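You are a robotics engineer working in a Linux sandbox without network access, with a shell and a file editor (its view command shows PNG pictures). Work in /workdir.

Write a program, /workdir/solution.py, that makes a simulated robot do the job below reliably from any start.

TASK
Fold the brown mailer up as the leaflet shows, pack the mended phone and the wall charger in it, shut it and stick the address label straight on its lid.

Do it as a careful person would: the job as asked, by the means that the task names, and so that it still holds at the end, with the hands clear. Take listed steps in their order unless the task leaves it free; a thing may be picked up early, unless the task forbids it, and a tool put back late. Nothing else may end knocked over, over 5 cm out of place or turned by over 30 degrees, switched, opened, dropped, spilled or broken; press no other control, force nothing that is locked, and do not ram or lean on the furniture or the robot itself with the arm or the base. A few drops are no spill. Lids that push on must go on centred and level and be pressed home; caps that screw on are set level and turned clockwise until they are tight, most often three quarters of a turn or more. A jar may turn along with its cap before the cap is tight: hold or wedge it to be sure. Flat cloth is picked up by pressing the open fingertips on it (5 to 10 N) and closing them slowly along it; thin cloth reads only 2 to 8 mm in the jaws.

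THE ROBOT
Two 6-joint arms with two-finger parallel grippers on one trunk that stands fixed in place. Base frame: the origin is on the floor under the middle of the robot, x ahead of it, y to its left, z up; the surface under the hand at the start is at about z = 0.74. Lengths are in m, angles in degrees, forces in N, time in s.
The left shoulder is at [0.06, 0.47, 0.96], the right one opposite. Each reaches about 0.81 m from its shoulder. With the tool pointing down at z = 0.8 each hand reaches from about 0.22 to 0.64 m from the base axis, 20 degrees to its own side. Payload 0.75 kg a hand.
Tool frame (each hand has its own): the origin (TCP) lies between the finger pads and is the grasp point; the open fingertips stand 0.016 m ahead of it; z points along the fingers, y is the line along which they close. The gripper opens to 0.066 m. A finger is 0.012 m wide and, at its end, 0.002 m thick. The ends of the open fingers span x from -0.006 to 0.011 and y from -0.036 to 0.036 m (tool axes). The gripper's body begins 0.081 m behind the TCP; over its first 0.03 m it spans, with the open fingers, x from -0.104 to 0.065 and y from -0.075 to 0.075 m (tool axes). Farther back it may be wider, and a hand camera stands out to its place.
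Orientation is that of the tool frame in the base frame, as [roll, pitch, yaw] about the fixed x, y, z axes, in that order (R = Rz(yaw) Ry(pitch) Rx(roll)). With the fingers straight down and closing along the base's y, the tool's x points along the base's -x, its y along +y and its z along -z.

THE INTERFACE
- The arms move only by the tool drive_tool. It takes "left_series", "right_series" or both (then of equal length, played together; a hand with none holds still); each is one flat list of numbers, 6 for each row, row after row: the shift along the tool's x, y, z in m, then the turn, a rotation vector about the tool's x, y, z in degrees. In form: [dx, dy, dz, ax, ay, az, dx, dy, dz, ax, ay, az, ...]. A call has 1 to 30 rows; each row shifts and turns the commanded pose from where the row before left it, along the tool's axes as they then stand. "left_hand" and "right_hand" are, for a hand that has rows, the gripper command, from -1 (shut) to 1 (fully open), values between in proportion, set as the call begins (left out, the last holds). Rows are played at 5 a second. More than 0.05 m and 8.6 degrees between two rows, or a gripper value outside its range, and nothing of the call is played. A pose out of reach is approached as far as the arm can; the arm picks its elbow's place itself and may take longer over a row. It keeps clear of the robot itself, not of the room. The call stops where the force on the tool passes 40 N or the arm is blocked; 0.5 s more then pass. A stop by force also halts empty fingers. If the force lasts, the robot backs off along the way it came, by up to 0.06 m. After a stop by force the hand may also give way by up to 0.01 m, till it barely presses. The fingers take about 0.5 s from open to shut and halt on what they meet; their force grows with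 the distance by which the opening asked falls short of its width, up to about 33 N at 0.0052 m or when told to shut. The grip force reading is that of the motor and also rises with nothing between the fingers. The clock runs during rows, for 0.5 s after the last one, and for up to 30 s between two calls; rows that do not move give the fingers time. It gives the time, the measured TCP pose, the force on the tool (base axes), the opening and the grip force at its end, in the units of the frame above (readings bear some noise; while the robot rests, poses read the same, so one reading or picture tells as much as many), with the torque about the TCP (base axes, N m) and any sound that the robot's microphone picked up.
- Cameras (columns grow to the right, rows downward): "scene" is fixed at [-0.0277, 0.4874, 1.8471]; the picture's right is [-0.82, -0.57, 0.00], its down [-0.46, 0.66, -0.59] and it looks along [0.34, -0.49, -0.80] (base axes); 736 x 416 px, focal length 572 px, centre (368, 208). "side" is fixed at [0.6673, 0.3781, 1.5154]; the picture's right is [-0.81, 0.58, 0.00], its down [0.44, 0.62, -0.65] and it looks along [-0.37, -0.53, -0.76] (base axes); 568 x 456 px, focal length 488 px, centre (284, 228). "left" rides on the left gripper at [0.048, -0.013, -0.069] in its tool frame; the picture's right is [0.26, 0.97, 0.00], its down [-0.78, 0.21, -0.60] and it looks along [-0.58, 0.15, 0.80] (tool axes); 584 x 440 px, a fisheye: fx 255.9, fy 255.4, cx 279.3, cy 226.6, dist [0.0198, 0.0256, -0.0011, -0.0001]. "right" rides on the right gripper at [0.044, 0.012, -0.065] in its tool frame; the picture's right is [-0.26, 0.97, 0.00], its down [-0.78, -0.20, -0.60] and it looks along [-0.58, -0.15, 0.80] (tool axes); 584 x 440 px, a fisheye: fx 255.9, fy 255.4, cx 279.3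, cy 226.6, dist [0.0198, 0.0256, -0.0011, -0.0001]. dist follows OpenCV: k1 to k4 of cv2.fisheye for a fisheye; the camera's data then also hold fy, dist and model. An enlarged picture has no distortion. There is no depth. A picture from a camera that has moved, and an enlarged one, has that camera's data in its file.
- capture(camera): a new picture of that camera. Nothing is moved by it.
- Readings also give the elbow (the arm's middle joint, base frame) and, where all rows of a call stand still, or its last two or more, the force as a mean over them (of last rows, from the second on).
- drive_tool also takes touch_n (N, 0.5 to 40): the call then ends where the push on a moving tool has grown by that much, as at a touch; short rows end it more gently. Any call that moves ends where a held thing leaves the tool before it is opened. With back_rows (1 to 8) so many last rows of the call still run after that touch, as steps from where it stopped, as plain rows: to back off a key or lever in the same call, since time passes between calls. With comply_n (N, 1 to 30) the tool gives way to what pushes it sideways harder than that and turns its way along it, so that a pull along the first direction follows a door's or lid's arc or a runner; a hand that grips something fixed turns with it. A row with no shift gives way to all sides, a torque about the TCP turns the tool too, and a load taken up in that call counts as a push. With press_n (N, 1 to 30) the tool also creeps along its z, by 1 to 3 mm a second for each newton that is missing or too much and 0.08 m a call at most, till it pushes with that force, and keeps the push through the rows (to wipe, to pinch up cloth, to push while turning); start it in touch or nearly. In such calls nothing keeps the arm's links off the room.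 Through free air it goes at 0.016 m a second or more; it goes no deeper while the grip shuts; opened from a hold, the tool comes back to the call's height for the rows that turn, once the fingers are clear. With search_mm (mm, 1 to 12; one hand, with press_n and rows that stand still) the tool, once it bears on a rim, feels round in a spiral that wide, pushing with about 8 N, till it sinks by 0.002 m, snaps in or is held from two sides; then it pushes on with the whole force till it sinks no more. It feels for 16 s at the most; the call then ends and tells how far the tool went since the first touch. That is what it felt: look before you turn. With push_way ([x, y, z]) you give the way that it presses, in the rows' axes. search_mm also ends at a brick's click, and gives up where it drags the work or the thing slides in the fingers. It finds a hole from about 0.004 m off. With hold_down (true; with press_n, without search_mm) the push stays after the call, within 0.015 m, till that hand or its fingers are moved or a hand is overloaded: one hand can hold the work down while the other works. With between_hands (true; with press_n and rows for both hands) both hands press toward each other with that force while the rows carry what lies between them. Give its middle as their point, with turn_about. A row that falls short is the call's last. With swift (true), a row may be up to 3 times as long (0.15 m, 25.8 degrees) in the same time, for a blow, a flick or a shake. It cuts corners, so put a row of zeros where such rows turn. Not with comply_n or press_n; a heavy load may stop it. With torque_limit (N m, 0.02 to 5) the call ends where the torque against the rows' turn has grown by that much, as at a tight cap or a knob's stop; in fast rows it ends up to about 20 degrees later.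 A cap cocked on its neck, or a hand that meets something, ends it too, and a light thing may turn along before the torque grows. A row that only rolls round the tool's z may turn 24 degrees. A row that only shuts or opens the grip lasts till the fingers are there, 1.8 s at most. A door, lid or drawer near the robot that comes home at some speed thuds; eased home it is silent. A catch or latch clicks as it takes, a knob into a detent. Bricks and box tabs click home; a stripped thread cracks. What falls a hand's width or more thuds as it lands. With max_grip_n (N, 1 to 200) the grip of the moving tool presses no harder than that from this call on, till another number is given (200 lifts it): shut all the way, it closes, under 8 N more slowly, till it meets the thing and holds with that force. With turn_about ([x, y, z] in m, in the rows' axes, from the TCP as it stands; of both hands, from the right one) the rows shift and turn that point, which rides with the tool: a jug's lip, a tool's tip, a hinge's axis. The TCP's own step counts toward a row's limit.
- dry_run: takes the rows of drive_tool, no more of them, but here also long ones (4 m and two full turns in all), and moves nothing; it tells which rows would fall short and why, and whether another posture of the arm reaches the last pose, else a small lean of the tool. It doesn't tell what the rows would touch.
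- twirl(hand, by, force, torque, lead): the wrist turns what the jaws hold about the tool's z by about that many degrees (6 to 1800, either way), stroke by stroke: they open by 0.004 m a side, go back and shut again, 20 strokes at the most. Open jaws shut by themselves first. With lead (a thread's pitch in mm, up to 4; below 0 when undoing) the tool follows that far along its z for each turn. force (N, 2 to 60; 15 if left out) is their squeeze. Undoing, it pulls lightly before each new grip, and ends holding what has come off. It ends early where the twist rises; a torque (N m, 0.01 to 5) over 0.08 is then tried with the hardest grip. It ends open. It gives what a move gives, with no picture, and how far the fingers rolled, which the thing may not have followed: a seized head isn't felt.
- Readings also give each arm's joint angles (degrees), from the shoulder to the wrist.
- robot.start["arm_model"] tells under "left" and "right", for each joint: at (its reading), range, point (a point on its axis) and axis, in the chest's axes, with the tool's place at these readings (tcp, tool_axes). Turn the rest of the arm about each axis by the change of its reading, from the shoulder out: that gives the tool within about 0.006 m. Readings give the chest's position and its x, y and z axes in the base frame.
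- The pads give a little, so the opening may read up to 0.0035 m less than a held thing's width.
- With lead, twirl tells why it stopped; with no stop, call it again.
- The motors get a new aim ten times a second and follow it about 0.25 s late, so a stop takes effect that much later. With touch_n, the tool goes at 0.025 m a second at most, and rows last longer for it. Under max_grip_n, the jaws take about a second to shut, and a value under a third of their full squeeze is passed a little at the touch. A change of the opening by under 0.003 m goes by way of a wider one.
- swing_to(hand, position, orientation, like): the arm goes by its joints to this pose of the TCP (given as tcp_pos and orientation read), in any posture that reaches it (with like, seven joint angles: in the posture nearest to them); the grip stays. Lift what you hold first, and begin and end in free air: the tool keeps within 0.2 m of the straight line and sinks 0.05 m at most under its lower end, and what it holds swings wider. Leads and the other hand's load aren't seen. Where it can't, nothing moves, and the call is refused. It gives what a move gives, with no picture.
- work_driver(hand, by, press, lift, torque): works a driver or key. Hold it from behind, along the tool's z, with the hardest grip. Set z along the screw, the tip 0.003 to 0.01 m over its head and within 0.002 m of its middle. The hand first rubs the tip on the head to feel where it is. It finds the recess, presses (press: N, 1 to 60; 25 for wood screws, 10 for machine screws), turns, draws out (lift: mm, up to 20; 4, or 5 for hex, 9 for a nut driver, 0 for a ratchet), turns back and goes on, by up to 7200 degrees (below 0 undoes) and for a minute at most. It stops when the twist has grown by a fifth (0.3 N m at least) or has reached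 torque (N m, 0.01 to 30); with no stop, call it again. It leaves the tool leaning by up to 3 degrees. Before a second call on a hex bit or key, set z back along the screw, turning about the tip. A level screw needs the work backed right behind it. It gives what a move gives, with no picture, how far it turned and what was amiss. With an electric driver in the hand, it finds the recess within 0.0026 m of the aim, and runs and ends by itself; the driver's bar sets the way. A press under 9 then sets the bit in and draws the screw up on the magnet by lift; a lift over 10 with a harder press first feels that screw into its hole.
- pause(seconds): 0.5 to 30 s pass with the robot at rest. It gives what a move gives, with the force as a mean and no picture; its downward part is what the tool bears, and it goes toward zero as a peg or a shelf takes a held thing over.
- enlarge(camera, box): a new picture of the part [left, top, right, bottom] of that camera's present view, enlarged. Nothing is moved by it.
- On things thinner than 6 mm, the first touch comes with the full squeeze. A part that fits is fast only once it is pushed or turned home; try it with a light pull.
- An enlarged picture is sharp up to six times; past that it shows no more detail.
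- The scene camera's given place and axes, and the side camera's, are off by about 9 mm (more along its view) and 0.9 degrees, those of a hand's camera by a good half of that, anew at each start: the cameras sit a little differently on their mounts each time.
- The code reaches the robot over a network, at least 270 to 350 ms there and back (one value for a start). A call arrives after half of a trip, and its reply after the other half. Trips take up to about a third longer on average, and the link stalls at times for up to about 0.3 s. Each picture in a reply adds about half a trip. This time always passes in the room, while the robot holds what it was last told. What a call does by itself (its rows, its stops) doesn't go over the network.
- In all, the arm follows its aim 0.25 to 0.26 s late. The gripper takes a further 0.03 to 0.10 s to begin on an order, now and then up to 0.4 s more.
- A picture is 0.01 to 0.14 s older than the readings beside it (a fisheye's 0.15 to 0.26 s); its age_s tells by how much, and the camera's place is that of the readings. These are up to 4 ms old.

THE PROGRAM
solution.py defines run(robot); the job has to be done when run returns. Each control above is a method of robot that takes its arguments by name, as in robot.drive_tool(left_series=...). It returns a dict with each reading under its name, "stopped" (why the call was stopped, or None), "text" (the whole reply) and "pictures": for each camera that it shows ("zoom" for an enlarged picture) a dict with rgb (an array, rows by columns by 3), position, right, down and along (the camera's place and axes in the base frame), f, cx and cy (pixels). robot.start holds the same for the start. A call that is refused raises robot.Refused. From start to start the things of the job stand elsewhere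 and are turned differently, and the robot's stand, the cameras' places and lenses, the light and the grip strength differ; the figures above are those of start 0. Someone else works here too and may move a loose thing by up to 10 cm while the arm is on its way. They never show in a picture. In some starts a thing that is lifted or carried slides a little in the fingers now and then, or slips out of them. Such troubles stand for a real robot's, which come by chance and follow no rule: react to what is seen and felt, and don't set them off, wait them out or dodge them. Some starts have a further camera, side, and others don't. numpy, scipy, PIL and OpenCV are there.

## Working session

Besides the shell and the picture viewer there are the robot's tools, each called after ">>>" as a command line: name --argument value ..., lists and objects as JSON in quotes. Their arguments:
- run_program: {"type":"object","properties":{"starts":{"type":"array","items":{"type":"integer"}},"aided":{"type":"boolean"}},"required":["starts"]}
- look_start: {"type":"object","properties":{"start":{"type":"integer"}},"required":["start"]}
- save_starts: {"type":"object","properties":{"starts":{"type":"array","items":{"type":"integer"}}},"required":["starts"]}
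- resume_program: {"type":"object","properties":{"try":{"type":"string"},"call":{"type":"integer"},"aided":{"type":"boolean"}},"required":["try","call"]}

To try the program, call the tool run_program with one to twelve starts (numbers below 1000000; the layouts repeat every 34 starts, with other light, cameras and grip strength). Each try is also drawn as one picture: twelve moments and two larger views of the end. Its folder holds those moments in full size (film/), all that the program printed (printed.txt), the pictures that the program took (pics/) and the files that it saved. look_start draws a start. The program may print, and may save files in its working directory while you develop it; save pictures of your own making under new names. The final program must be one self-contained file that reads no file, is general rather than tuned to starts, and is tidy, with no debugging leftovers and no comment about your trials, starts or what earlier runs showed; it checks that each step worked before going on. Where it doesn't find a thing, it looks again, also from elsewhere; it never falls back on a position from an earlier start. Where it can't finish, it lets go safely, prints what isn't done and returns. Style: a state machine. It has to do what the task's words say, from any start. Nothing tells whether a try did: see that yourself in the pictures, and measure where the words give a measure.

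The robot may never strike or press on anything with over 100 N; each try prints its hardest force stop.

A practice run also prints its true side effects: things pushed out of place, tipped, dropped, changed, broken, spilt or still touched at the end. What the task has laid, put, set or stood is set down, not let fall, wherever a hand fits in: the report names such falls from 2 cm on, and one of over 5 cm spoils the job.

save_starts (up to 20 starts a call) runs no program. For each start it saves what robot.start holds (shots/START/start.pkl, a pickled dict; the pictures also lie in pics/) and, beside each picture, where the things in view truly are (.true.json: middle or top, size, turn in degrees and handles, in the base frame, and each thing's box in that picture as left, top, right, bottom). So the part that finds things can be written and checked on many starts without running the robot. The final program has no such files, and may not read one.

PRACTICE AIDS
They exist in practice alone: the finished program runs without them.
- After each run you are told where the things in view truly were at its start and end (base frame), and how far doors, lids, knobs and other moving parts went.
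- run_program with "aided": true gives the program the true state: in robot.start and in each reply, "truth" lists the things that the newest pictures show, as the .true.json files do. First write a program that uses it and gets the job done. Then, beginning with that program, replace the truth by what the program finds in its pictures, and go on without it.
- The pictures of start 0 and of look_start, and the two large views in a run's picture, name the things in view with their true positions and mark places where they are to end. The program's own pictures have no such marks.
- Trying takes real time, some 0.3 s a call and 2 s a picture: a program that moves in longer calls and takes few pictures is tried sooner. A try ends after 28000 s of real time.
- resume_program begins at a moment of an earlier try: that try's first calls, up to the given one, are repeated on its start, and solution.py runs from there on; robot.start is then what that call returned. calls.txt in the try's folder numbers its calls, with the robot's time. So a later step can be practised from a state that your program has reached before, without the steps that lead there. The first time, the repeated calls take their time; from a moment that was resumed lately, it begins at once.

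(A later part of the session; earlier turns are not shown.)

```bash
cd /workdir; cat src/base.py src/motion.py
```

```text
from collections import Counter, namedtuple

import cv2
import numpy as np
from scipy import ndimage
from scipy.optimize import least_squares
from scipy.spatial import cKDTree
from scipy.spatial.transform import Rotation

SIDES = ('left', 'right')
BOTH = SIDES[::-1]
OTHER = {'left': 'right', 'right': 'left'}
SIGN = {'left': -1, 'right': 1}
TABLE = 0.74
UP = np.array([0., 0., 1.])


class Trouble(Exception):
    """A step did not work out."""


class Slipped(Trouble):
    """What a hand held has left it."""


    """Things have been rearranged, so the step has to begin anew."""


# ---------------------------------------------------------------- geometry

def unit(v):
    v = np.asarray(v, float)
    return v / np.linalg.norm(v)


def pose(p=(0, 0, 0), R=np.eye(3)):
    T = np.eye(4)
    T[:3, :3], T[:3, 3] = R, p
    return T


def inv(T):
    return pose(-T[:3, :3].T @ T[:3, 3], T[:3, :3].T)


def on_table(x, y, yaw, z=0.):
    return pose([x, y, TABLE + z], rot([0, 0, np.radians(yaw)]))


def where(T):
    """x, y and yaw of a pose on the table."""
    return np.array([T[0, 3], T[1, 3], np.degrees(np.arctan2(T[1, 0], T[0, 0]))])


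def apply(T, X):
    return np.asarray(X, float) @ T[:3, :3].T + T[:3, 3]


def skew(a):
    return np.array([[0, -a[2], a[1]], [a[2], 0, -a[0]], [-a[1], a[0], 0]])


def rot(v):
    angle = np.linalg.norm(v)
    if angle < 1e-12:
        return np.eye(3)
    K = skew(np.asarray(v) / angle)
    return np.eye(3) + np.sin(angle) * K + (1 - np.cos(angle)) * K @ K


def rotv(R):
    w = np.array([R[2, 1] - R[1, 2], R[0, 2] - R[2, 0], R[1, 0] - R[0, 1]]) / 2
    sin, cos = np.linalg.norm(w), (np.trace(R) - 1) / 2
    if cos < -0.9:
        return Rotation.from_matrix(R).as_rotvec()
    return w if sin < 1e-9 else w * np.arctan2(sin, cos) / sin


def nudge(x):
    """The pose for a small shift and turn."""
    return pose(x[:3], rot(x[3:]))


def deviation(A, B):
    D = inv(A) @ B
    return np.r_[D[:3, 3], rotv(D[:3, :3])]


def axes(z, y):
    """The rotation with this z axis whose y axis is nearest to y."""
    z = unit(z)
    y = unit(np.asarray(y, float) - z * np.dot(y, z))
    return np.column_stack([np.cross(y, z), y, z])


def squared_up(M):
    u, _, v = np.linalg.svd(M)
    return u @ v


def between(A, B, f):
    turn = rotv(A[:3, :3].T @ B[:3, :3])
    return pose(A[:3, 3] + f * (B[:3, 3] - A[:3, 3]), A[:3, :3] @ rot(f * turn))


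def apart(A, B):
    """Distance in metres and angle in degrees between two poses."""
    return np.linalg.norm(A[:3, 3] - B[:3, 3]), np.degrees(np.linalg.norm(rotv(A[:3, :3].T @ B[:3, :3])))


def raised(T, mm):
    return pose([0, 0, mm / 1000]) @ T


def backed(T, mm):
    return T @ pose([0, 0, -mm / 1000])


def grid(*lines):
    return np.stack(np.meshgrid(*lines, indexing='ij'), -1).reshape(-1, len(lines))


def sind(a):
    return np.sin(np.radians(a))


def cosd(a):
    return np.cos(np.radians(a))


# ---------------------------------------------------------------- arms

JOINTS = [0, 1, 3, 4, 5, 6]                             # the third reading is no real joint
TIP = pose([0.003, 0, 0.016])                           # between the fingertips, from the TCP
OPEN = 0.066
GIVE = 1 / np.array([48., 265., 227., 11., 40., 10.])   # radians per N m of outer load
SAG = np.radians([0, .2, .19, 1.2, .5, 2])              # radians per N m of the arm's weight
LAG = np.radians([.27, .1, .15, .14, .17, .3])          # by friction
LOAD_LAG = np.radians([0, .115, .125, 0, 0, 0])         # by friction, per N m


class Chain:
    """Kinematics of one arm, from its joints to the point between its fingertips."""

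    def __init__(self, model, chest):
        self.q0 = np.radians(model['at'])[JOINTS]
        self.limits = np.radians(model['range'])[JOINTS]
        self.points = np.array(model['point'])[JOINTS] + chest
        self.axes = np.array([unit(model['axis'][j]) for j in JOINTS])
        self.end = pose(np.array(model['tcp']) + chest, squared_up(np.array(model['tool_axes']).T)) @ TIP
        self.K = np.array([skew(a) for a in self.axes])
        self.K2 = self.K @ self.K

    def forward(self, q):
        """Pose, Jacobian and the places of the joints."""
        d = (q - self.q0)[:, None, None]
        turns = np.eye(3) + np.sin(d) * self.K + (1 - np.cos(d)) * self.K2
        R, t, A, P = np.eye(3), np.zeros(3), np.zeros((6, 3)), np.zeros((6, 3))
        for i in range(6):
            A[i], P[i] = R @ self.axes[i], R @ self.points[i] + t
            R = R @ turns[i]
            t = P[i] - R @ self.points[i]
        T = pose(t, R) @ self.end
        return T, np.vstack([np.cross(A, T[:3, 3] - P).T, A.T]), P

    def inverse(self, T, q):
        """Joints near q for a pose, and by how much they miss it."""
        for _ in range(40):
            F, J, _ = self.forward(q)
            e = np.r_[T[:3, 3] - F[:3, 3], rotv(T[:3, :3] @ F[:3, :3].T)]
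            if np.abs(e).max() < 2e-5:
                break
            d = np.linalg.solve(J.T @ J + 1e-5 * np.eye(6), J.T @ e)
            q = np.clip(q + d / max(1, np.abs(d).max() / 0.3), *self.limits.T)
        return q, np.linalg.norm(e[:3]) + 0.1 * np.linalg.norm(e[3:])

    def postures(self, T):
        """Joints for many poses at once, with the elbow up and the wrist bent the usual way; NaN out of reach."""
        shoulder, elbow, wrist = self.points[[1, 2, 4]]
        upper, fore = np.linalg.norm(elbow - shoulder), np.linalg.norm(wrist - elbow)
        reach = np.vstack([wrist, (T @ inv(self.end) @ [*wrist, 1])[:, :3]]) - shoulder
        r = np.linalg.norm(reach, axis=1)
        opposite = lambda a, b, c: np.arccos(np.clip((a * a + b * b - c * c) / (2 * a * b), -1, 1))
        swing = np.arctan2(reach[:, 1], reach[:, 0]) * self.axes[0, 2]
        d = np.column_stack([swing, -np.arcsin(reach[:, 2] / r) - opposite(upper, r, fore), -opposite(upper, fore, r)])
        d = d[1:] - d[0]
        arm = Rotation.from_rotvec(d[:, :1] * self.axes[0]) * Rotation.from_rotvec((d[:, 1:2] + d[:, 2:]) * self.axes[1])
        frame = axes(np.cross(self.axes[3], self.axes[4]), self.axes[4])
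        straight = rot(-self.q0[4] * self.axes[4])
        hand = frame.T @ arm.inv().as_matrix() @ T[:, :3, :3] @ (straight @ self.end[:3, :3]).T @ frame
        roll, spin = np.arctan2(hand[:, 1, 0], -hand[:, 2, 0]), np.arctan2(hand[:, 0, 1], hand[:, 0, 2])
        spin = spin * np.sign(straight @ self.axes[5] @ self.axes[3])
        q = self.q0 + np.column_stack([d, roll, np.arccos(np.clip(hand[:, 0, 0], -1, 1)) - self.q0[4], spin])
        q = (q + np.pi) % (2 * np.pi) - np.pi
        return np.where(r[1:, None] < upper + fore, q, np.nan)

    def weight(self, q):
        """Rough torque of the arm's own weight on each joint."""
        T, J, P = self.forward(q)
        masses = ((0.8, (P[1] + P[2]) / 2, 1), (0.7, (P[2] + P[4]) / 2, 2), (0.6, apply(T, [-0.02, 0, -0.125]), 5))
        return sum(np.einsum('ij,ij->i', J[3:].T, np.cross(p - P, -9.81 * m * UP)) * (np.arange(6) <= last)
                   for m, p, last in masses)


class Arm:
    """One arm: where it truly is, and what to command so that its soft, sticky joints get somewhere."""

    def __init__(self, side, start):
        self.side = side
        self.chain = Chain(start['arm_model'][side], np.array(start['chest position']))
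        self.offset, self.base = np.zeros(6), np.eye(4)
        self.way, self.trim, self.force = np.zeros(6), np.zeros(6), np.zeros(3)
        self.command, self.grip, self.load = None, OPEN, None
        self.read(start)
        self.aim = self.q

    def read(self, reply):
        R = Rotation.from_euler('xyz', reply[self.side + '_orientation'], degrees=True).as_matrix()
        self.measured = pose(reply[self.side + '_tcp_pos'], R)
        T = self.measured @ TIP
        q = np.radians(reply[self.side + '_joint angles'])[JOINTS]
        F, J, _ = self.chain.forward(q)
        weight = np.repeat([10., 1.], 3)
        e, J = np.r_[T[:3, 3] - F[:3, 3], rotv(R @ F[:3, :3].T)] * weight, J * weight[:, None]
        self.q = q + np.linalg.solve(J.T @ J + np.eye(6), J.T @ e)
        self.gap = reply[self.side + '_finger_gap']
        self.squeeze = reply[self.side + '_finger_force']

    def true(self, q):
        return self.base @ self.chain.forward(q + self.offset)[0]

    @property
    def T(self):
        return self.true(self.q)

    @property
    def goal(self):
        return self.true(self.aim)

    def balls(self):
        """Balls that cover the arm and its hand: centres and radii."""
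        _, shoulder, elbow, _, wrist, _ = self.chain.forward(self.q + self.offset)[2]
        links = np.vstack([np.linspace(a, b, 12) for a, b in ((shoulder - 0.1 * UP, shoulder), (shoulder, elbow), (elbow, wrist))])
        hand = hand_points(self.T, self.gap)
        radii = np.repeat([0.085, 0.058, 0.042, 0.01, 0.015], [12, 12, 12, 2 * len(FINGER_POINTS), len(PALM_POINTS)])
        return np.column_stack([np.vstack([links, hand]), radii])

    def solve(self, T, near=None):
        q, miss = self.chain.inverse(inv(self.base) @ T, (self.aim if near is None else near) + self.offset)
        q = q - self.offset
        inside = np.all(np.abs(q - self.chain.limits.mean(1)) < np.ptp(self.chain.limits, axis=1) / 2 - 0.05)
        return q if miss < 5e-4 and inside else None

    def posture(self, T):
        """Joints for a pose, with the wrist bent the usual way; None if there are none."""
        q = self.chain.postures((inv(self.base) @ T)[None])[0] - self.offset
        return self.solve(T, q) if q[4] > 0.12 else None

    def ease(self, T):
        """For many poses, how many degrees the joints stay from their limits and from a straight elbow or wrist."""
        q = self.chain.postures(inv(self.base) @ T) - self.offset
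        low, high = self.chain.limits.T
        spare = np.column_stack([q - low, high - q, (q[:, 2] - 0.3) / 2, q[:, 4] - 0.1, (high[5] - np.abs(q[:, 5])) / 2.5])
        return np.nan_to_num(np.degrees(spare.min(1)), nan=-90)

    def along(self, path):
        aims = [self.aim]
        for T in path:
            aims.append(self.solve(T, aims[-1]))
            if aims[-1] is None:
                raise Trouble(f'the {self.side} hand cannot reach {np.round(T[:3, 3], 3)}')
        return aims[1:]

    def drive(self, q, force):
        """Joint command under which the arm comes to rest at q while it pushes with a force."""
        weight, load = self.chain.weight(q), -self.chain.forward(q)[1][:3].T @ force
        return q - SAG * weight - GIVE * load + self.way * (LAG + LOAD_LAG * np.abs(weight)) + self.trim


class Hands:
    """Moves both arms through true poses of their fingertips."""

    def __init__(self, robot):
        self.robot = robot
        self.arm = {side: Arm(side, robot.start) for side in SIDES}
        self.clicks = 0

    def take(self, reply):
        if 'left_tcp_pos' in reply:
            for arm in self.arm.values():
                arm.read(reply)
        self.clicks += any('sound' in key and 'click' in str(value) for key, value in reply.items())
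        return reply

    def swing(self, side, q):
        """Go by the joints; this also makes the robot's commanded pose known."""
        arm = self.arm[side]
        arm.way, arm.trim, arm.force = np.zeros(6), np.zeros(6), np.zeros(3)
        command = arm.drive(q, arm.force)
        T = arm.chain.forward(command)[0] @ inv(TIP)
        self.take(self.robot.swing_to(
            hand=side, position=T[:3, 3].tolist(), like=np.insert(np.degrees(command), 2, 0).tolist(),
            orientation=Rotation.from_matrix(T[:3, :3]).as_euler('xyz', degrees=True).tolist()))
        arm.command, arm.aim = T, q

    def go(self, ways, step=0.03, turn=7., grip=None, force=None, **options):
        """Lead hands together, each through its poses; step and turn are the most per row."""
        ways = {s: w if isinstance(w, list) else [w] for s, w in ways.items()}
        for side in list(grip or ()) + list(force or ()):
            ways.setdefault(side, [self.arm[side].goal])
        legs = max(len(w) for w in ways.values())
        ways = {s: [self.arm[s].goal] + w + w[-1:] * (legs - len(w)) for s, w in ways.items()}
        paths = {s: [] for s in ways}
        for i in range(legs):
            n = max(np.divide(apart(w[i], w[i + 1]), (step, turn)).max() for w in ways.values())
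            n = max(1, int(np.ceil(n - 1e-6)))
            for s, w in ways.items():
                paths[s] += [between(w[i], w[i + 1], (k + 1) / n) for k in range(n)]
        return self.lead({s: self.arm[s].along(path) for s, path in paths.items()}, grip, force, **options)

    def lead(self, aims, grip=None, force=None, free=False, wait=0, sliding=False, **options):
        """Lead the hands through joint angles; a new force to push with comes on by degrees."""
        commands = {s: [] for s in aims}
        for s, path in aims.items():
            arm = self.arm[s]
            push = np.array((force or {}).get(s, arm.force), float)
            before = arm.q if free else arm.aim
            arm.trim = arm.trim * (not free)
            for k, q in enumerate(path):
                arm.way = np.clip(arm.way + (q - before) / np.radians(0.06), -1, 1)
                driven, before = arm.drive(q, arm.force + (push - arm.force) * (k + 1) / len(path)), q
                commands[s].append(arm.chain.forward(driven)[0] @ inv(TIP))
            arm.aim, arm.force = path[-1], push
        for s, gap in (grip or {}).items():
            self.arm[s].grip = gap
            options[s + '_hand'] = float(np.clip(2 * gap / OPEN - 1, -1, 1))
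            options.setdefault('max_grip_n', 200)
        for _ in range(4):
            try:
                return self.play(commands, wait, options)
            except Slipped:
                if not sliding:
                    raise
                commands = {s: c[-1:] for s, c in commands.items()}
                for s in aims:
                    self.arm[s].aim = aims[s][-1]

    def play(self, commands, wait, options):
        rows = {s: [] for s in commands}
        for targets in zip(*commands.values()):
            starts = [self.arm[s].command for s in commands]
            n = int(max(np.divide(apart(A, B), (0.0495, 8.5)).max() for A, B in zip(starts, targets))) + 1
            for s, A, B in zip(commands, starts, targets):
                for k in range(n):
                    D = inv(between(A, B, k / n)) @ between(A, B, (k + 1) / n)
                    rows[s] += D[:3, 3].tolist() + np.degrees(rotv(D[:3, :3])).tolist()
                self.arm[s].command = B
        rows = {s: r + [0.] * 6 * wait for s, r in rows.items()}
        for i in range(0, max(map(len, rows.values())), 180):
            self.drive({s: r[i:i + 180] for s, r in rows.items()}, options)

    def drive(self, rows, options):
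        reply = self.take(self.robot.drive_tool(**{s + '_series': r for s, r in rows.items()}, **options))
        why = reply['stopped'] or next((f'{k}: {v}' for k, v in reply.items() if 'out of reach' in k), None)
        if why:
            for side in rows:
                self.swing(side, self.arm[side].q)
            raise (Slipped if 'left the tool' in why else Trouble)(why)

    def close(self, side, gap, most=200, wait=2):
        """Set a hand's opening while it stands still."""
        self.arm[side].grip, self.arm[side].load = gap, None
        try:
            self.drive({side: [0.] * 6 * wait}, {side + '_hand': 2 * gap / OPEN - 1, 'max_grip_n': most})
        except Slipped:
            pass
        return self.arm[side].gap

    def error(self, side):
        return self.arm[side].goal[:3, 3] - self.arm[side].T[:3, 3]

    def settle(self, *sides, within=0.001, tries=3):
        """Correct what is left between the hands and their goals."""
        for _ in range(tries):
            off = [s for s in sides if np.linalg.norm(self.error(s)) > within]
            if not off:
                break
            for s in off:
                arm = self.arm[s]
                if np.linalg.norm(self.error(s)) > 0.015:
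                    raise Trouble(f'something is in the way of the {s} hand')
                miss = arm.aim - arm.q
                miss = miss * (np.abs(miss) > np.radians(0.03))
                same = miss * arm.way > 0
                arm.trim = arm.trim + np.where(same, 0.9, 0.3) * miss
                arm.way = np.where(miss == 0, arm.way / 2, np.clip(arm.way * same + miss / np.radians(0.12), -1, 1))
            self.go({s: self.arm[s].goal for s in off})
```

```bash
cd /workdir; cat src/shape.py src/card.py src/room.py src/poses.py src/bench.py
```

```text
# ---------------------------------------------------------------- the gripper's shape

def block(x, y, back):
    return [(-1, 0, 0, -x[0]), (1, 0, 0, x[1]), (0, -1, 0, -y[0]), (0, 1, 0, y[1]), (0, 0, 1, -back[0]), (0, 0, -1, back[1])]


def solid(planes):
    planes = np.array(planes, float)
    return planes / np.linalg.norm(planes[:, :3], axis=1)[:, None] * [1, 1, 1, 0.001]


FINGER = solid(block((-23, 30), (0, 27), (0, 87)) + [(0, 1, .47, 2), (1, 0, .35, 5), (-1, 0, .35, 5)])
PALM_BLOCKS = [((-23, 30), (-77, 77), (87, 110)), ((-116, -68), (-24, 24), (107, 150)), ((33, 60), (-35, 35), (82, 110)),
               ((-70, 36), (-36, 36), (110, 240))]
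PALM = [solid(block(*b)) for b in PALM_BLOCKS]


def lattice(*spans, step):
    """Points on the faces of a block."""
    X = grid(*[np.linspace(a, b, int(np.ceil((b - a) / step)) + 1) for a, b in spans])
    return X[((X == X.min(0)) | (X == X.max(0))).any(1)]


STAND_FRONT, STAND_TOP = 0.18, 0.862     # the robot keeps its hands ahead of the one or above the other
STAND_BALLS = grid([0.11, 0.145], np.arange(-0.6, 0.6, 0.025), [0.828], [0.03])
PALM_POINTS = np.vstack([lattice(*b, step=20) for b in PALM_BLOCKS]) * [.001, .001, -.001]
FINGER_POINTS = np.array([(x * min(5 + .35 * d, 26), y * min(2 + .47 * d, 27), -d)
                          for d in (4, 16, 28, 40, 52, 64, 76) for x in (-1, 1) for y in (0, 1)]) / 1000
FINGERTIPS = np.array([[0, 0.035, 0], [0, -0.035, 0]])


def hand_points(T, gap):
    finger = FINGER_POINTS + [0, gap / 2, 0]
    return apply(T, np.vstack([finger, finger * [1, -1, 1], PALM_POINTS]))


def hand_distance(T, gap, X, fingers=True):
    """Roughly how far each point is from a gripper at pose T."""
    L = apply(inv(T), X)
    parts = [(L, part) for part in PALM]
    if fingers:
        parts.append((np.column_stack([L[:, 0], np.abs(L[:, 1]) - gap / 2, L[:, 2]]), FINGER))
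    return np.min([(Y @ part[:, :3].T - part[:, 3]).max(1) for Y, part in parts], axis=0)

# ---------------------------------------------------------------- the mailer
# Its frame lies under the middle of its floor: u to the right, v to the back, z up.

CARD = 0.0026
Panel = namedtuple('Panel', 'parent pivot axis outline')


def panel(parent, pivot, axis, outline):
    outline = np.array(outline) / 1000
    if cv2.contourArea(np.float32(outline), True) < 0:
        outline = outline[::-1]
    return Panel(parent, np.array([*np.divide(pivot, 1000), CARD / 2]), np.array([*axis, 0.]), outline)


def cut_blank():
    """The panels as they lie flat (mm), each with the crease that joins it to its parent."""
    whole = lambda half: half + [(-u, v) for u, v in half[::-1]]
    panels = {
        'floor': panel(None, (0, 0), (1, 0), whole([(88.3, -51.5), (88.3, 51.5)])),
        'front': panel('floor', (0, -51.5), (-1, 0), whole(
            [(0.01, -100.3), (5.1, -101.7), (8.8, -105.4), (10.2, -110.4), (85, -110.4), (85, -51.5)])),
        'back': panel('floor', (0, 51.5), (1, 0), whole([(85, 51.5), (85, 110.6)])),
        'lid': panel('back', (0, 110.6), (1, 0), whole([(77, 110.6), (77, 210.2)])),
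        'tuck': panel('lid', (0, 210.2), (1, 0), whole(
            [(72.1, 210.2), (72.1, 240.7), (70.5, 249), (65.7, 256.3), (58.5, 261), (50, 262.7)]))}
    ear = [(85, 107.8), (107.7, 106.7), (131.5, 92.7), (131.5, 59.2), (127.3, 55), (85, 54.5)]
    flaps = (
        ('outer', 'floor', 88.3, [(88.3, -51.5), (93, -52.8), (147.3, -52.8), (147.3, 52.8), (93, 52.8), (88.3, 51.5)]),
        ('top', '{} outer', 147.3, [(147.3, -48.6), (154.1, -48.6), (154.1, 48.6), (147.3, 48.6)]),
        ('inner', '{} top', 154.1, [(154.1, -48.6), (209.6, -45.5), (209.6, -9.1), (212.6, -7), (212.6, 7), (209.6, 9.1),
                                    (209.6, 45.5), (154.1, 48.6)]),
        ('front ear', 'front', 85, [(u, -v) for u, v in ear]),
        ('back ear', 'back', 85, ear),
        ('wing', 'lid', 77, [(77, 203.3), (126.3, 186.2), (126.3, 155), (115, 136.7), (101.5, 122.7), (91.5, 117), (77, 113.7)]))
    for side, sign in SIGN.items():
        for name, parent, crease, outline in flaps:
            panels[f'{side} {name}'] = panel(parent.format(side), (sign * crease, 0), (0, -sign), [(sign * u, v) for u, v in outline])
    return panels


PANELS = cut_blank()
NAMES = list(PANELS)
CREASES = NAMES[1:]
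SLOTS = [np.array([(s * 78.8, -10.9), (s * 78.8, 10.9), (s * 83.4, 10.9), (s * 83.4, -10.9)][::s]) / 1000 for s in (-1, 1)]


def carries(crease, name):
    return name is not None and (name == crease or carries(crease, PANELS[name].parent))


def panel_poses(folds):
    """Where each panel is, in the mailer's frame, when the creases are folded by these angles."""
    poses = {'floor': np.eye(4)}
    for name in CREASES:
        p = PANELS[name]
        R = rot(p.axis * np.radians(folds.get(name, 0.)))
        poses[name] = poses[p.parent] @ pose(p.pivot - R @ p.pivot, R)
    return poses


def along_outline(outline, step):
    """Points along a polygon, and the outward direction at each."""
    points, outward = [], []
    for a, b in zip(outline, np.roll(outline, -1, 0)):
        n = int(round(np.linalg.norm(b - a) / step))
        points += [a + (b - a) * (k + 0.5) / n for k in range(n)]
        outward += [unit(b - a)[::-1] * [1, -1]] * n
    return np.array(points), np.array(outward)


def rim_samples():
    """Points round all panels: the panel, the place, the outward direction and the crease (0 at a cut edge)."""
    rows = []
    for k, (name, own) in enumerate(PANELS.items()):
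        joins = [c for c in CREASES if name in (c, PANELS[c].parent)]
        for outline in [own.outline] + SLOTS * (name == 'floor'):
            for xy, out in zip(*along_outline(outline, 0.005)):
                on = [c for c in joins if abs((xy - PANELS[c].pivot[:2]) @ PANELS[c].axis[1::-1]) < 1e-4]
                rows.append([k, *xy, 0, *out, 0, NAMES.index(on[0]) if on else 0])
    rows = np.array(rows)
    return rows[:, 0].astype(int), rows[:, 1:4], rows[:, 4:7], rows[:, 7].astype(int)


RIM_PANEL, RIM, RIM_OUT, RIM_CREASE = rim_samples()
CARRIES = np.array([[carries(c, name) for c in CREASES] for name in NAMES])


def inside(outline, xy):
    a, b, x, y = outline.T, np.roll(outline, -1, 0).T, xy[:, :1], xy[:, 1:2]
    return (((a[1] > y) != (b[1] > y)) & (x < a[0] + (y - a[1]) * (b[0] - a[0]) / (b[1] - a[1] + 1e-12))).sum(1) % 2 == 1


def panel_fill(name):
    outline = PANELS[name].outline
    xy = grid(*[np.arange(a + 0.006, b, 0.012) for a, b in zip(outline.min(0), outline.max(0))])
    xy = np.vstack([xy[inside(outline, xy)], RIM[RIM_PANEL == NAMES.index(name), :2][::2]])
    return np.column_stack([xy, np.full(len(xy), CARD / 2)])


FILL = {name: panel_fill(name) for name in NAMES}


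def card_points(box, folds):
    return np.vstack([apply(box @ T, FILL[name]) for name, T in panel_poses(folds).items()])


def edges_in_view(folds, eye):
    """The edges that an eye sees: points, outward directions, directions along them and their panels."""
    frames = np.array(list(panel_poses(folds).values()))
    eyes = np.einsum('kji,kj->ki', frames[:, :3, :3], eye - frames[:, :3, 3])
    faces = CARD * (eyes[:, 2] > CARD / 2)
    R = frames[RIM_PANEL, :3, :3]
    X = np.einsum('nij,nj->ni', R, RIM + faces[RIM_PANEL, None] * UP) + frames[RIM_PANEL, :3, 3]
    far = np.linalg.norm(eye - X, axis=1)
    bent = np.array([True] + [abs(folds.get(c, 0)) > 25 for c in CREASES])
    seen = (np.abs(eyes[RIM_PANEL, 2]) > 0.12 * far) & bent[RIM_CREASE]
    for k, name in enumerate(NAMES):
        L = apply(inv(frames[k]), X)
        t = (faces[k] - L[:, 2]) / (eyes[k, 2] - L[:, 2] + 1e-12)
        behind = np.flatnonzero(seen & (RIM_PANEL != k) & (t * far > 0.001) & (t < 1))
        seen[behind[inside(PANELS[name].outline, L[behind] + t[behind, None] * (eyes[k] - L[behind]))]] = False
    out = np.einsum('nij,nj->ni', R[seen], RIM_OUT[seen])
    return X[seen], out, np.cross(out, R[seen, :, 2]), RIM_PANEL[seen]

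# ---------------------------------------------------------------- the room on the table

SIZES = {'phone': np.array([0.112, 0.049, 0.016]), 'charger': np.array([0.069, 0.035, 0.018]),
         'label': np.array([0.052, 0.074, 0.075]), 'feeder': np.array([0.12, 0.118, 0.075])}
CELL = 0.004
MAP_X, MAP_Y, MAP_Z = np.arange(0.06, 0.9, CELL), np.arange(-0.64, 0.64, CELL), np.arange(CELL / 2, 0.32, CELL)


def signed_distance(solid):
    return np.float32(ndimage.distance_transform_edt(~solid) - ndimage.distance_transform_edt(solid) + solid - 0.5) * CELL


def look_up(field, X):
    cells = np.rint((X - [MAP_X[0], MAP_Y[0], TABLE + MAP_Z[0]]) / CELL).astype(np.int32)
    return field[tuple(cells[..., i].clip(0, n - 1) for i, n in enumerate(field.shape))]


def block_distance(T, size, X):
    """How far points are from a block that stands on the table at pose T."""
    d = np.abs(apply(inv(T), X) - size * UP / 2) - size / 2
    return np.linalg.norm(d.clip(0), axis=-1) + d.max(-1).clip(max=0)


class Room:
    """The table's outline, the heights of what stands on it for good, and the loose things."""

    def __init__(self, table, heights, things):
        self.table, self.things = signed_distance(~table), things
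        self.field = signed_distance(heights[..., None] > MAP_Z)

    def support(self, X):
        """How far points are from the table's edge, on its inner side."""
        return look_up(self.table, X)

    def clearance(self, X, but=()):
        d = look_up(self.field, X)
        for name, T in self.things.items():
            if name not in but:
                near = (np.abs(X[..., 0] - T[0, 3]) < 0.12) & (np.abs(X[..., 1] - T[1, 3]) < 0.12)
                d[near] = np.minimum(d[near], block_distance(T, SIZES[name], X[near]))
        return d


def carried(frames, X):
    """The points X as each of many frames carries them."""
    return np.float32(X) @ np.float32(frames[:, :3, :3]).transpose(0, 2, 1) + np.float32(frames[:, None, :3, 3])


def frames_at(places):
    frames = np.tile(pose([0, 0, TABLE]), (len(places), 1, 1))
    frames[:, :2, 3], frames[:, :3, :3] = places[:, :2], Rotation.from_euler('z', places[:, 2:], degrees=True).as_matrix()
    return frames

# ---------------------------------------------------------------- hand poses in the mailer's frame

WALLS = {'back': 1, 'front': -1}


def hand(side, tip, lean=(0, 0), spin=-90, finger=None, gap=66, low=False):
    """A hand pose (mm), written for the right hand and mirrored for the left.

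    lean: to where the hand leans from its tip, along u and v; spin: on which side its camera is;
    finger: the tip is that of the finger on this side; low: the tip's lowest corner counts."""
    mirror = np.array([SIGN[side], 1, 1])
    z = -unit([*np.tan(np.radians(lean)), 1]) * mirror
    R = axes(z, np.cross(-UP, np.array([cosd(spin), sind(spin), 0]) * mirror))
    p = np.array(tip, float) * mirror / 1000
    if finger is not None:
        p -= R[:, 1] * np.sign(R[:, 1] @ (np.array([*finger, 0]) * mirror)) * gap / 2000
    if low:
        p[2] += 0.005 * abs(R[2, 0]) + 0.002 * abs(R[2, 1])
    return pose(p, R)


def touching(side, name, spot, folds, lean, spin, off=0):
    """The pose that lays shut fingertips on the outer face of a panel of the right half, or off mm from it.

    Where the finger's flank would meet the panel's edge first, the tip stands that much farther off."""
    P = panel_poses(folds)[name]
    normal, edge = -P[:3, 2], apply(P, RIM[RIM_PANEL == NAMES.index(name)])
    tip = apply(P, [spot[0] / 1000, spot[1] / 1000, 0]) * 1000
    tip += normal * (np.abs(normal @ hand('right', tip, lean, spin)[:3, :2]) @ [5, 2])
    while hand_distance(hand('right', tip, lean, spin), 0, edge).min() < 0:
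        tip += normal
    return hand(side, tip + off * normal, lean, spin)


def on_card(side, u, v, lean, spin=-90):
    return hand(side, [u, v, CARD * 1000], lean, spin, low=True)


def across_ear(side, wall, u, spin, lean=-1, z=1, v=50.5, gap=66):
    """The open hand across an ear of this wall, turned about the fingertip that stands at the wall's crease."""
    return hand(side, [u, WALLS[wall] * v, z], (0, -WALLS[wall] * lean), spin, (0, -WALLS[wall]), gap)


def before_front(side, a):
    return hand(side, [25, -75.5 - 59 * cosd(a), max(8, 59 * sind(a) - 18)], (22, 0))


def on_front(side, a):
    return touching(side, 'front', (25, -96), {'front': a}, (22, np.interp(a, [40, 100], [0, -5])), -90)


def behind_back(side, a):
    """Shut fingers under the lid, then ever nearer to the back crease as the wall goes over."""
    r, lean = np.interp(a, [85, 140, 146], [180, 65, 50]), (np.interp(a, [70, 125], [58, 20]), np.interp(a, [70, 110], [0, 10]))
    return hand(side, [np.interp(a, [85, 140], [45, 10]), 51.5 + r * cosd(a) + 6 * sind(a), r * sind(a) - 3 * cosd(a)], lean)


def holding(side, front, u=45, lean=25):
    return hand(side, [u, -51.5 - 45 * cosd(front), 32], (lean, 0), 180)


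def on_ear(side, wall, a, off=0):
    folds = {'front': 90, 'back': 88, f'right {wall} ear': a}
    return touching(side, f'right {wall} ear', (114, 82 * WALLS[wall]), folds, (55, np.interp(a, [60, 120], [0, -10])), -100, off)


def on_back(side, a, off=0):
    return touching(side, 'right wing', (97, 135), {'back': a}, (55, 5), -90, off)


def under_side(side, u):
    return hand(side, [u, -12, 22], (50, 0))


def on_side(side, a):
    lean, spin = np.interp(a, [25, 45, 70, 92], [50, 42, 32, 22]), np.interp(a, [45, 70, 92], [-90, -45, 30])
    return touching(side, 'right inner', (186, -12), {'right outer': a}, (lean, 0), spin)


def astride_side(side, u, z, lean, gap):
    return hand(side, [u, -8, z], (lean, -6), 90, (-1, 0), gap)


def on_rim(side, z):
    return hand(side, [79.5, -8, z], (0, -12), 0)


def on_wing(side, a, off=0):
    folds = {'back': np.interp(a, [80, 130], [91, 84]), 'lid': np.interp(a, [70, 140], [10, -8]), 'right wing': a}
    return touching(side, 'right wing', (117, 155), folds, (55, np.interp(a, [60, 150], [0, -25])), -90, off)


def pinching_tuck(side, back, lid, tuck):
    frame = lambda **folds: panel_poses({'back': back, **folds})['tuck']
    tip = apply(frame(), [0, 0.246, CARD / 2]) * 1000
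    return frame(lid=lid, tuck=tuck) @ inv(frame()) @ hand(side, [20, *tip[1:]], (20, 4), 180)


def steadying(side, z):
    return hand(side, [86, 0, z], (42, 0), 0, gap=60, low=True)


def lid_spot(r, lid, tuck=0):
    """A spot (mm) on the outside of the tuck flap, r beyond its crease, or on the lid if r is below zero."""
    poses = panel_poses({'back': np.interp(lid, [-45, -30], [85, 89]), 'lid': lid, 'tuck': tuck})
    return apply(poses['tuck' if r > 0 else 'lid'], [0.02, 0.2102 + r / 1000, 0]) * 1000


def behind_lid(side, lid, r, lean, off=0):
    """The open hand's far finger behind the lid, r from the tuck flap's crease."""
    tip = max(lid_spot(-r, lid), lid_spot(0, lid) - r * np.array([0, sind(lean), cosd(lean)]), key=lambda p: p[1])
    return hand(side, tip + [0, off, 0], (10, lean), 180, (0, 1))


def astride_lid(side, lid, tuck, a, b):
    """One finger on the lid and one on the tuck flap, a and b from their crease: the pose and the opening."""
    A, B = lid_spot(-a, lid), lid_spot(b, lid, tuck)
    gap = np.linalg.norm(A - B)
    return hand(side, A, (10, np.degrees(np.arcsin((B[2] - A[2]) / gap))), 180, (0, 1), gap), gap / 1000


def on_lid(side, lid, lean=0, gap=66):
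    return hand(side, lid_spot(-47, lid), (10, lean), 180, (0, 1), gap)


def gripping(lean, z):
    """The right hand across the middle of a thing that lies with its length along u."""
    return hand('right', [0, 0, z], (lean, 0), 180)


def pinching_label(swing, spin, back=0, up=0):
    """The left hand at the near end of the label, in the label's frame; it may swing about its closing line."""
    T = hand('left', [0, -28 - back, up], (0, -50), spin)
    return T @ pose(R=rot([0, np.radians(swing), 0]))


LABEL_SPOT = pose([0.016, 0, 0.061])
LABEL_GRIPS = ((0, 0), (0, 180), (20, 0), (-20, 180), (40, 0), (-40, 180), (-40, 0), (40, 180))


def laying(grip, a, up=0, back=0):
    """The hand that holds the label by its near end, with its far end on the lid and a degrees between them."""
    return LABEL_SPOT @ pinching_label(*grip, 66 * cosd(a) - 65 + back, 66 * sind(a) + up)


def label_in_fingers(grip):
    """The label's frame in that of the hand, once it stands straight out from the fingers."""
    return inv(pinching_label(*grip)) @ pose([0, -0.028, 0], rot([np.radians(-40), 0, 0])) @ pose([0, 0.028, 0])


def on_label(u=0, v=25, z=0):
    return LABEL_SPOT @ hand('right', [u, v, z], (25, 28), 180, low=True)


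def dabbing(v, z=0):
    return LABEL_SPOT @ hand('right', [0, v, z], (0, 0), -90)

# ---------------------------------------------------------------- moving about the bench

class Bench(Hands):
    """Both hands, with what is known of the mailer and of the things round it."""

    def __init__(self, robot):
        super().__init__(robot)
        self.box, self.folds, self.room = None, dict.fromkeys(CREASES, 0.), None

    def spare(self, T, gap, X, load):
        """The least distance of a hand and its load from the points X, the table, the robot's stand and the things about."""
        P = hand_points(T, gap)
        near = X[np.abs(X - apply(T, [0, 0, -0.08])).max(1) < 0.2]
        distances = [P[:, 2] - TABLE, np.maximum(P[:, 0] - STAND_FRONT, P[:, 2] - STAND_TOP), hand_distance(T, gap, near)]
        if self.room:
            distances.append(self.room.clearance(P))
        if load:
            distances.append(block_distance(T @ load[0], load[1], near))
        return np.concatenate(distances).min()

    def parking(self, side, like=None, beside=None):
        """A pose beside the mailer, and beside the place it is to go to, from which the hand's camera sees it."""
        y = -SIGN[side] * max(-SIGN[side] * T[1, 3] for T in (self.box, self.box if beside is None else beside))
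        T = on_table(0.3, np.clip(y, -0.12, 0.06), -90) @ hand(side, [220, 0, 160], (25, 0))
        T[:3, 3] += np.clip(-SIGN[side] * (y - T[1, 3]) + 0.22, 0, 0.1) * np.array([0, -SIGN[side], 0.7])
        return T if like is None else pose(T[:3, 3], axes(T[:3, 2], like[:3, 1]))

    def routes(self, side, A, B):
        """Poses to go by from A to B: first plain ones, then ever more roundabout ones."""
        over = lambda T, h: raised(T, max(0, h - (T[2, 3] - TABLE) * 1000))
        yield []
        for h in (60, 110, 160):
            yield [over(A, h), over(B, h)]
        for h, back in grid([0, 110, 160], [0, 50]):
            yield [over(backed(A, back), h), self.parking(side, A), self.parking(side, B), over(backed(B, back), h)]
        chance = np.random.default_rng(0)
        for k in range(150):
            out, into = (raised(backed(T, chance.uniform(0, 90)), chance.uniform(0, 30 + k)) for T in (A, B))
            middle = between(out, into, chance.uniform())
            middle[:3, 3] += chance.uniform([-0.12, -0.12, 0], [0.08, 0.12, 0.14])
            yield [out, middle, into]

    def travel(self, side, T, gap=None):
        """Take a hand to a pose by a way that is clear, and set its opening."""
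        arm, other = self.arm[side], self.arm[OTHER[side]]
        gap = arm.grip if gap is None else gap
        A, goal = arm.goal, arm.posture(T)
        if goal is None:
            raise Trouble(f'the {side} hand cannot reach {np.round(T[:3, 3], 3)}')
        X = np.vstack([hand_points(other.T, other.gap), card_points(self.box, self.folds)])
        spare = lambda P: self.spare(P, max(gap, arm.gap), X, arm.load)
        ends = [(spare(E), E) for E in (A, T)]
        best, most = None, -0.012
        for k, route in enumerate(self.routes(side, A, T)):
            stops = [arm.aim] + [arm.posture(P) for P in route] + [goal]
            if any(q is None for q in stops):
                continue
            path, least = [], 1
            for a, b in zip(stops, stops[1:]):
                n = max(np.abs(b - a).max() / 0.13, apart(arm.true(a), arm.true(b))[0] / 0.03)
                path += list(np.linspace(a, b, int(np.ceil(n)) + 1)[1:])
            for P in map(arm.true, path):
                least = min(least, spare(P) - min(0.02, *(e + 0.15 * apart(P, E)[0] for e, E in ends)))
                if least < most:
                    break
            else:
                best, most = path or [goal], least
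            if most > -0.001 - 1e-4 * k:
                break
        if k > 9: print('route',k,round(most*1000))  #dev
        if best is None:
            raise Trouble(f'the {side} hand finds no clear way to {np.round(T[:3, 3], 3)}')
        self.lead({side: best}, {side: gap}, {side: np.zeros(3)}, free=True, wait=1)

    def park(self, *sides, beside=None):
        for side in sides:
            T = self.parking(side, beside=beside)
            if np.divide(apart(self.arm[side].goal, T), (0.03, 5)).max() > 1:
                self.travel(side, T)

    def work(self, side, poses, push=None, gap=None, **options):
        """Lead a hand through poses in the mailer's frame; push is a force in that frame, mirrored for the left hand."""
        force = None if push is None else {side: self.box[:3, :3] @ np.multiply(push, [SIGN[side], 1, 1])}
        self.go({side: [self.box @ T for T in poses]}, force=force, grip=None if gap is None else {side: gap}, **options)

    def bear_down(self, force, *sides):
        self.go({}, force={s: -force * UP for s in sides}, wait=1)

    def relax(self, *sides):
        """Stop pushing, so that the hands stay where they are."""
        for s in sides:
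            self.arm[s].trim = np.zeros(6)
        self.lead({s: [self.arm[s].q] for s in sides}, force={s: np.zeros(3) for s in sides})

    def lift_off(self, *sides):
        self.relax(*sides)
        self.go({s: [raised(self.arm[s].goal, h) for h in (5, 25)] for s in sides}, step=0.012)

    def back_off(self, side, height=0.09):
        """Draw a hand back along its fingers till their tips are at this height."""
        T = self.arm[side].goal
        self.go({side: backed(T, np.clip((TABLE + height - T[2, 3]) / -T[2, 2] * 1000, 20, 110))}, sliding=True)
```

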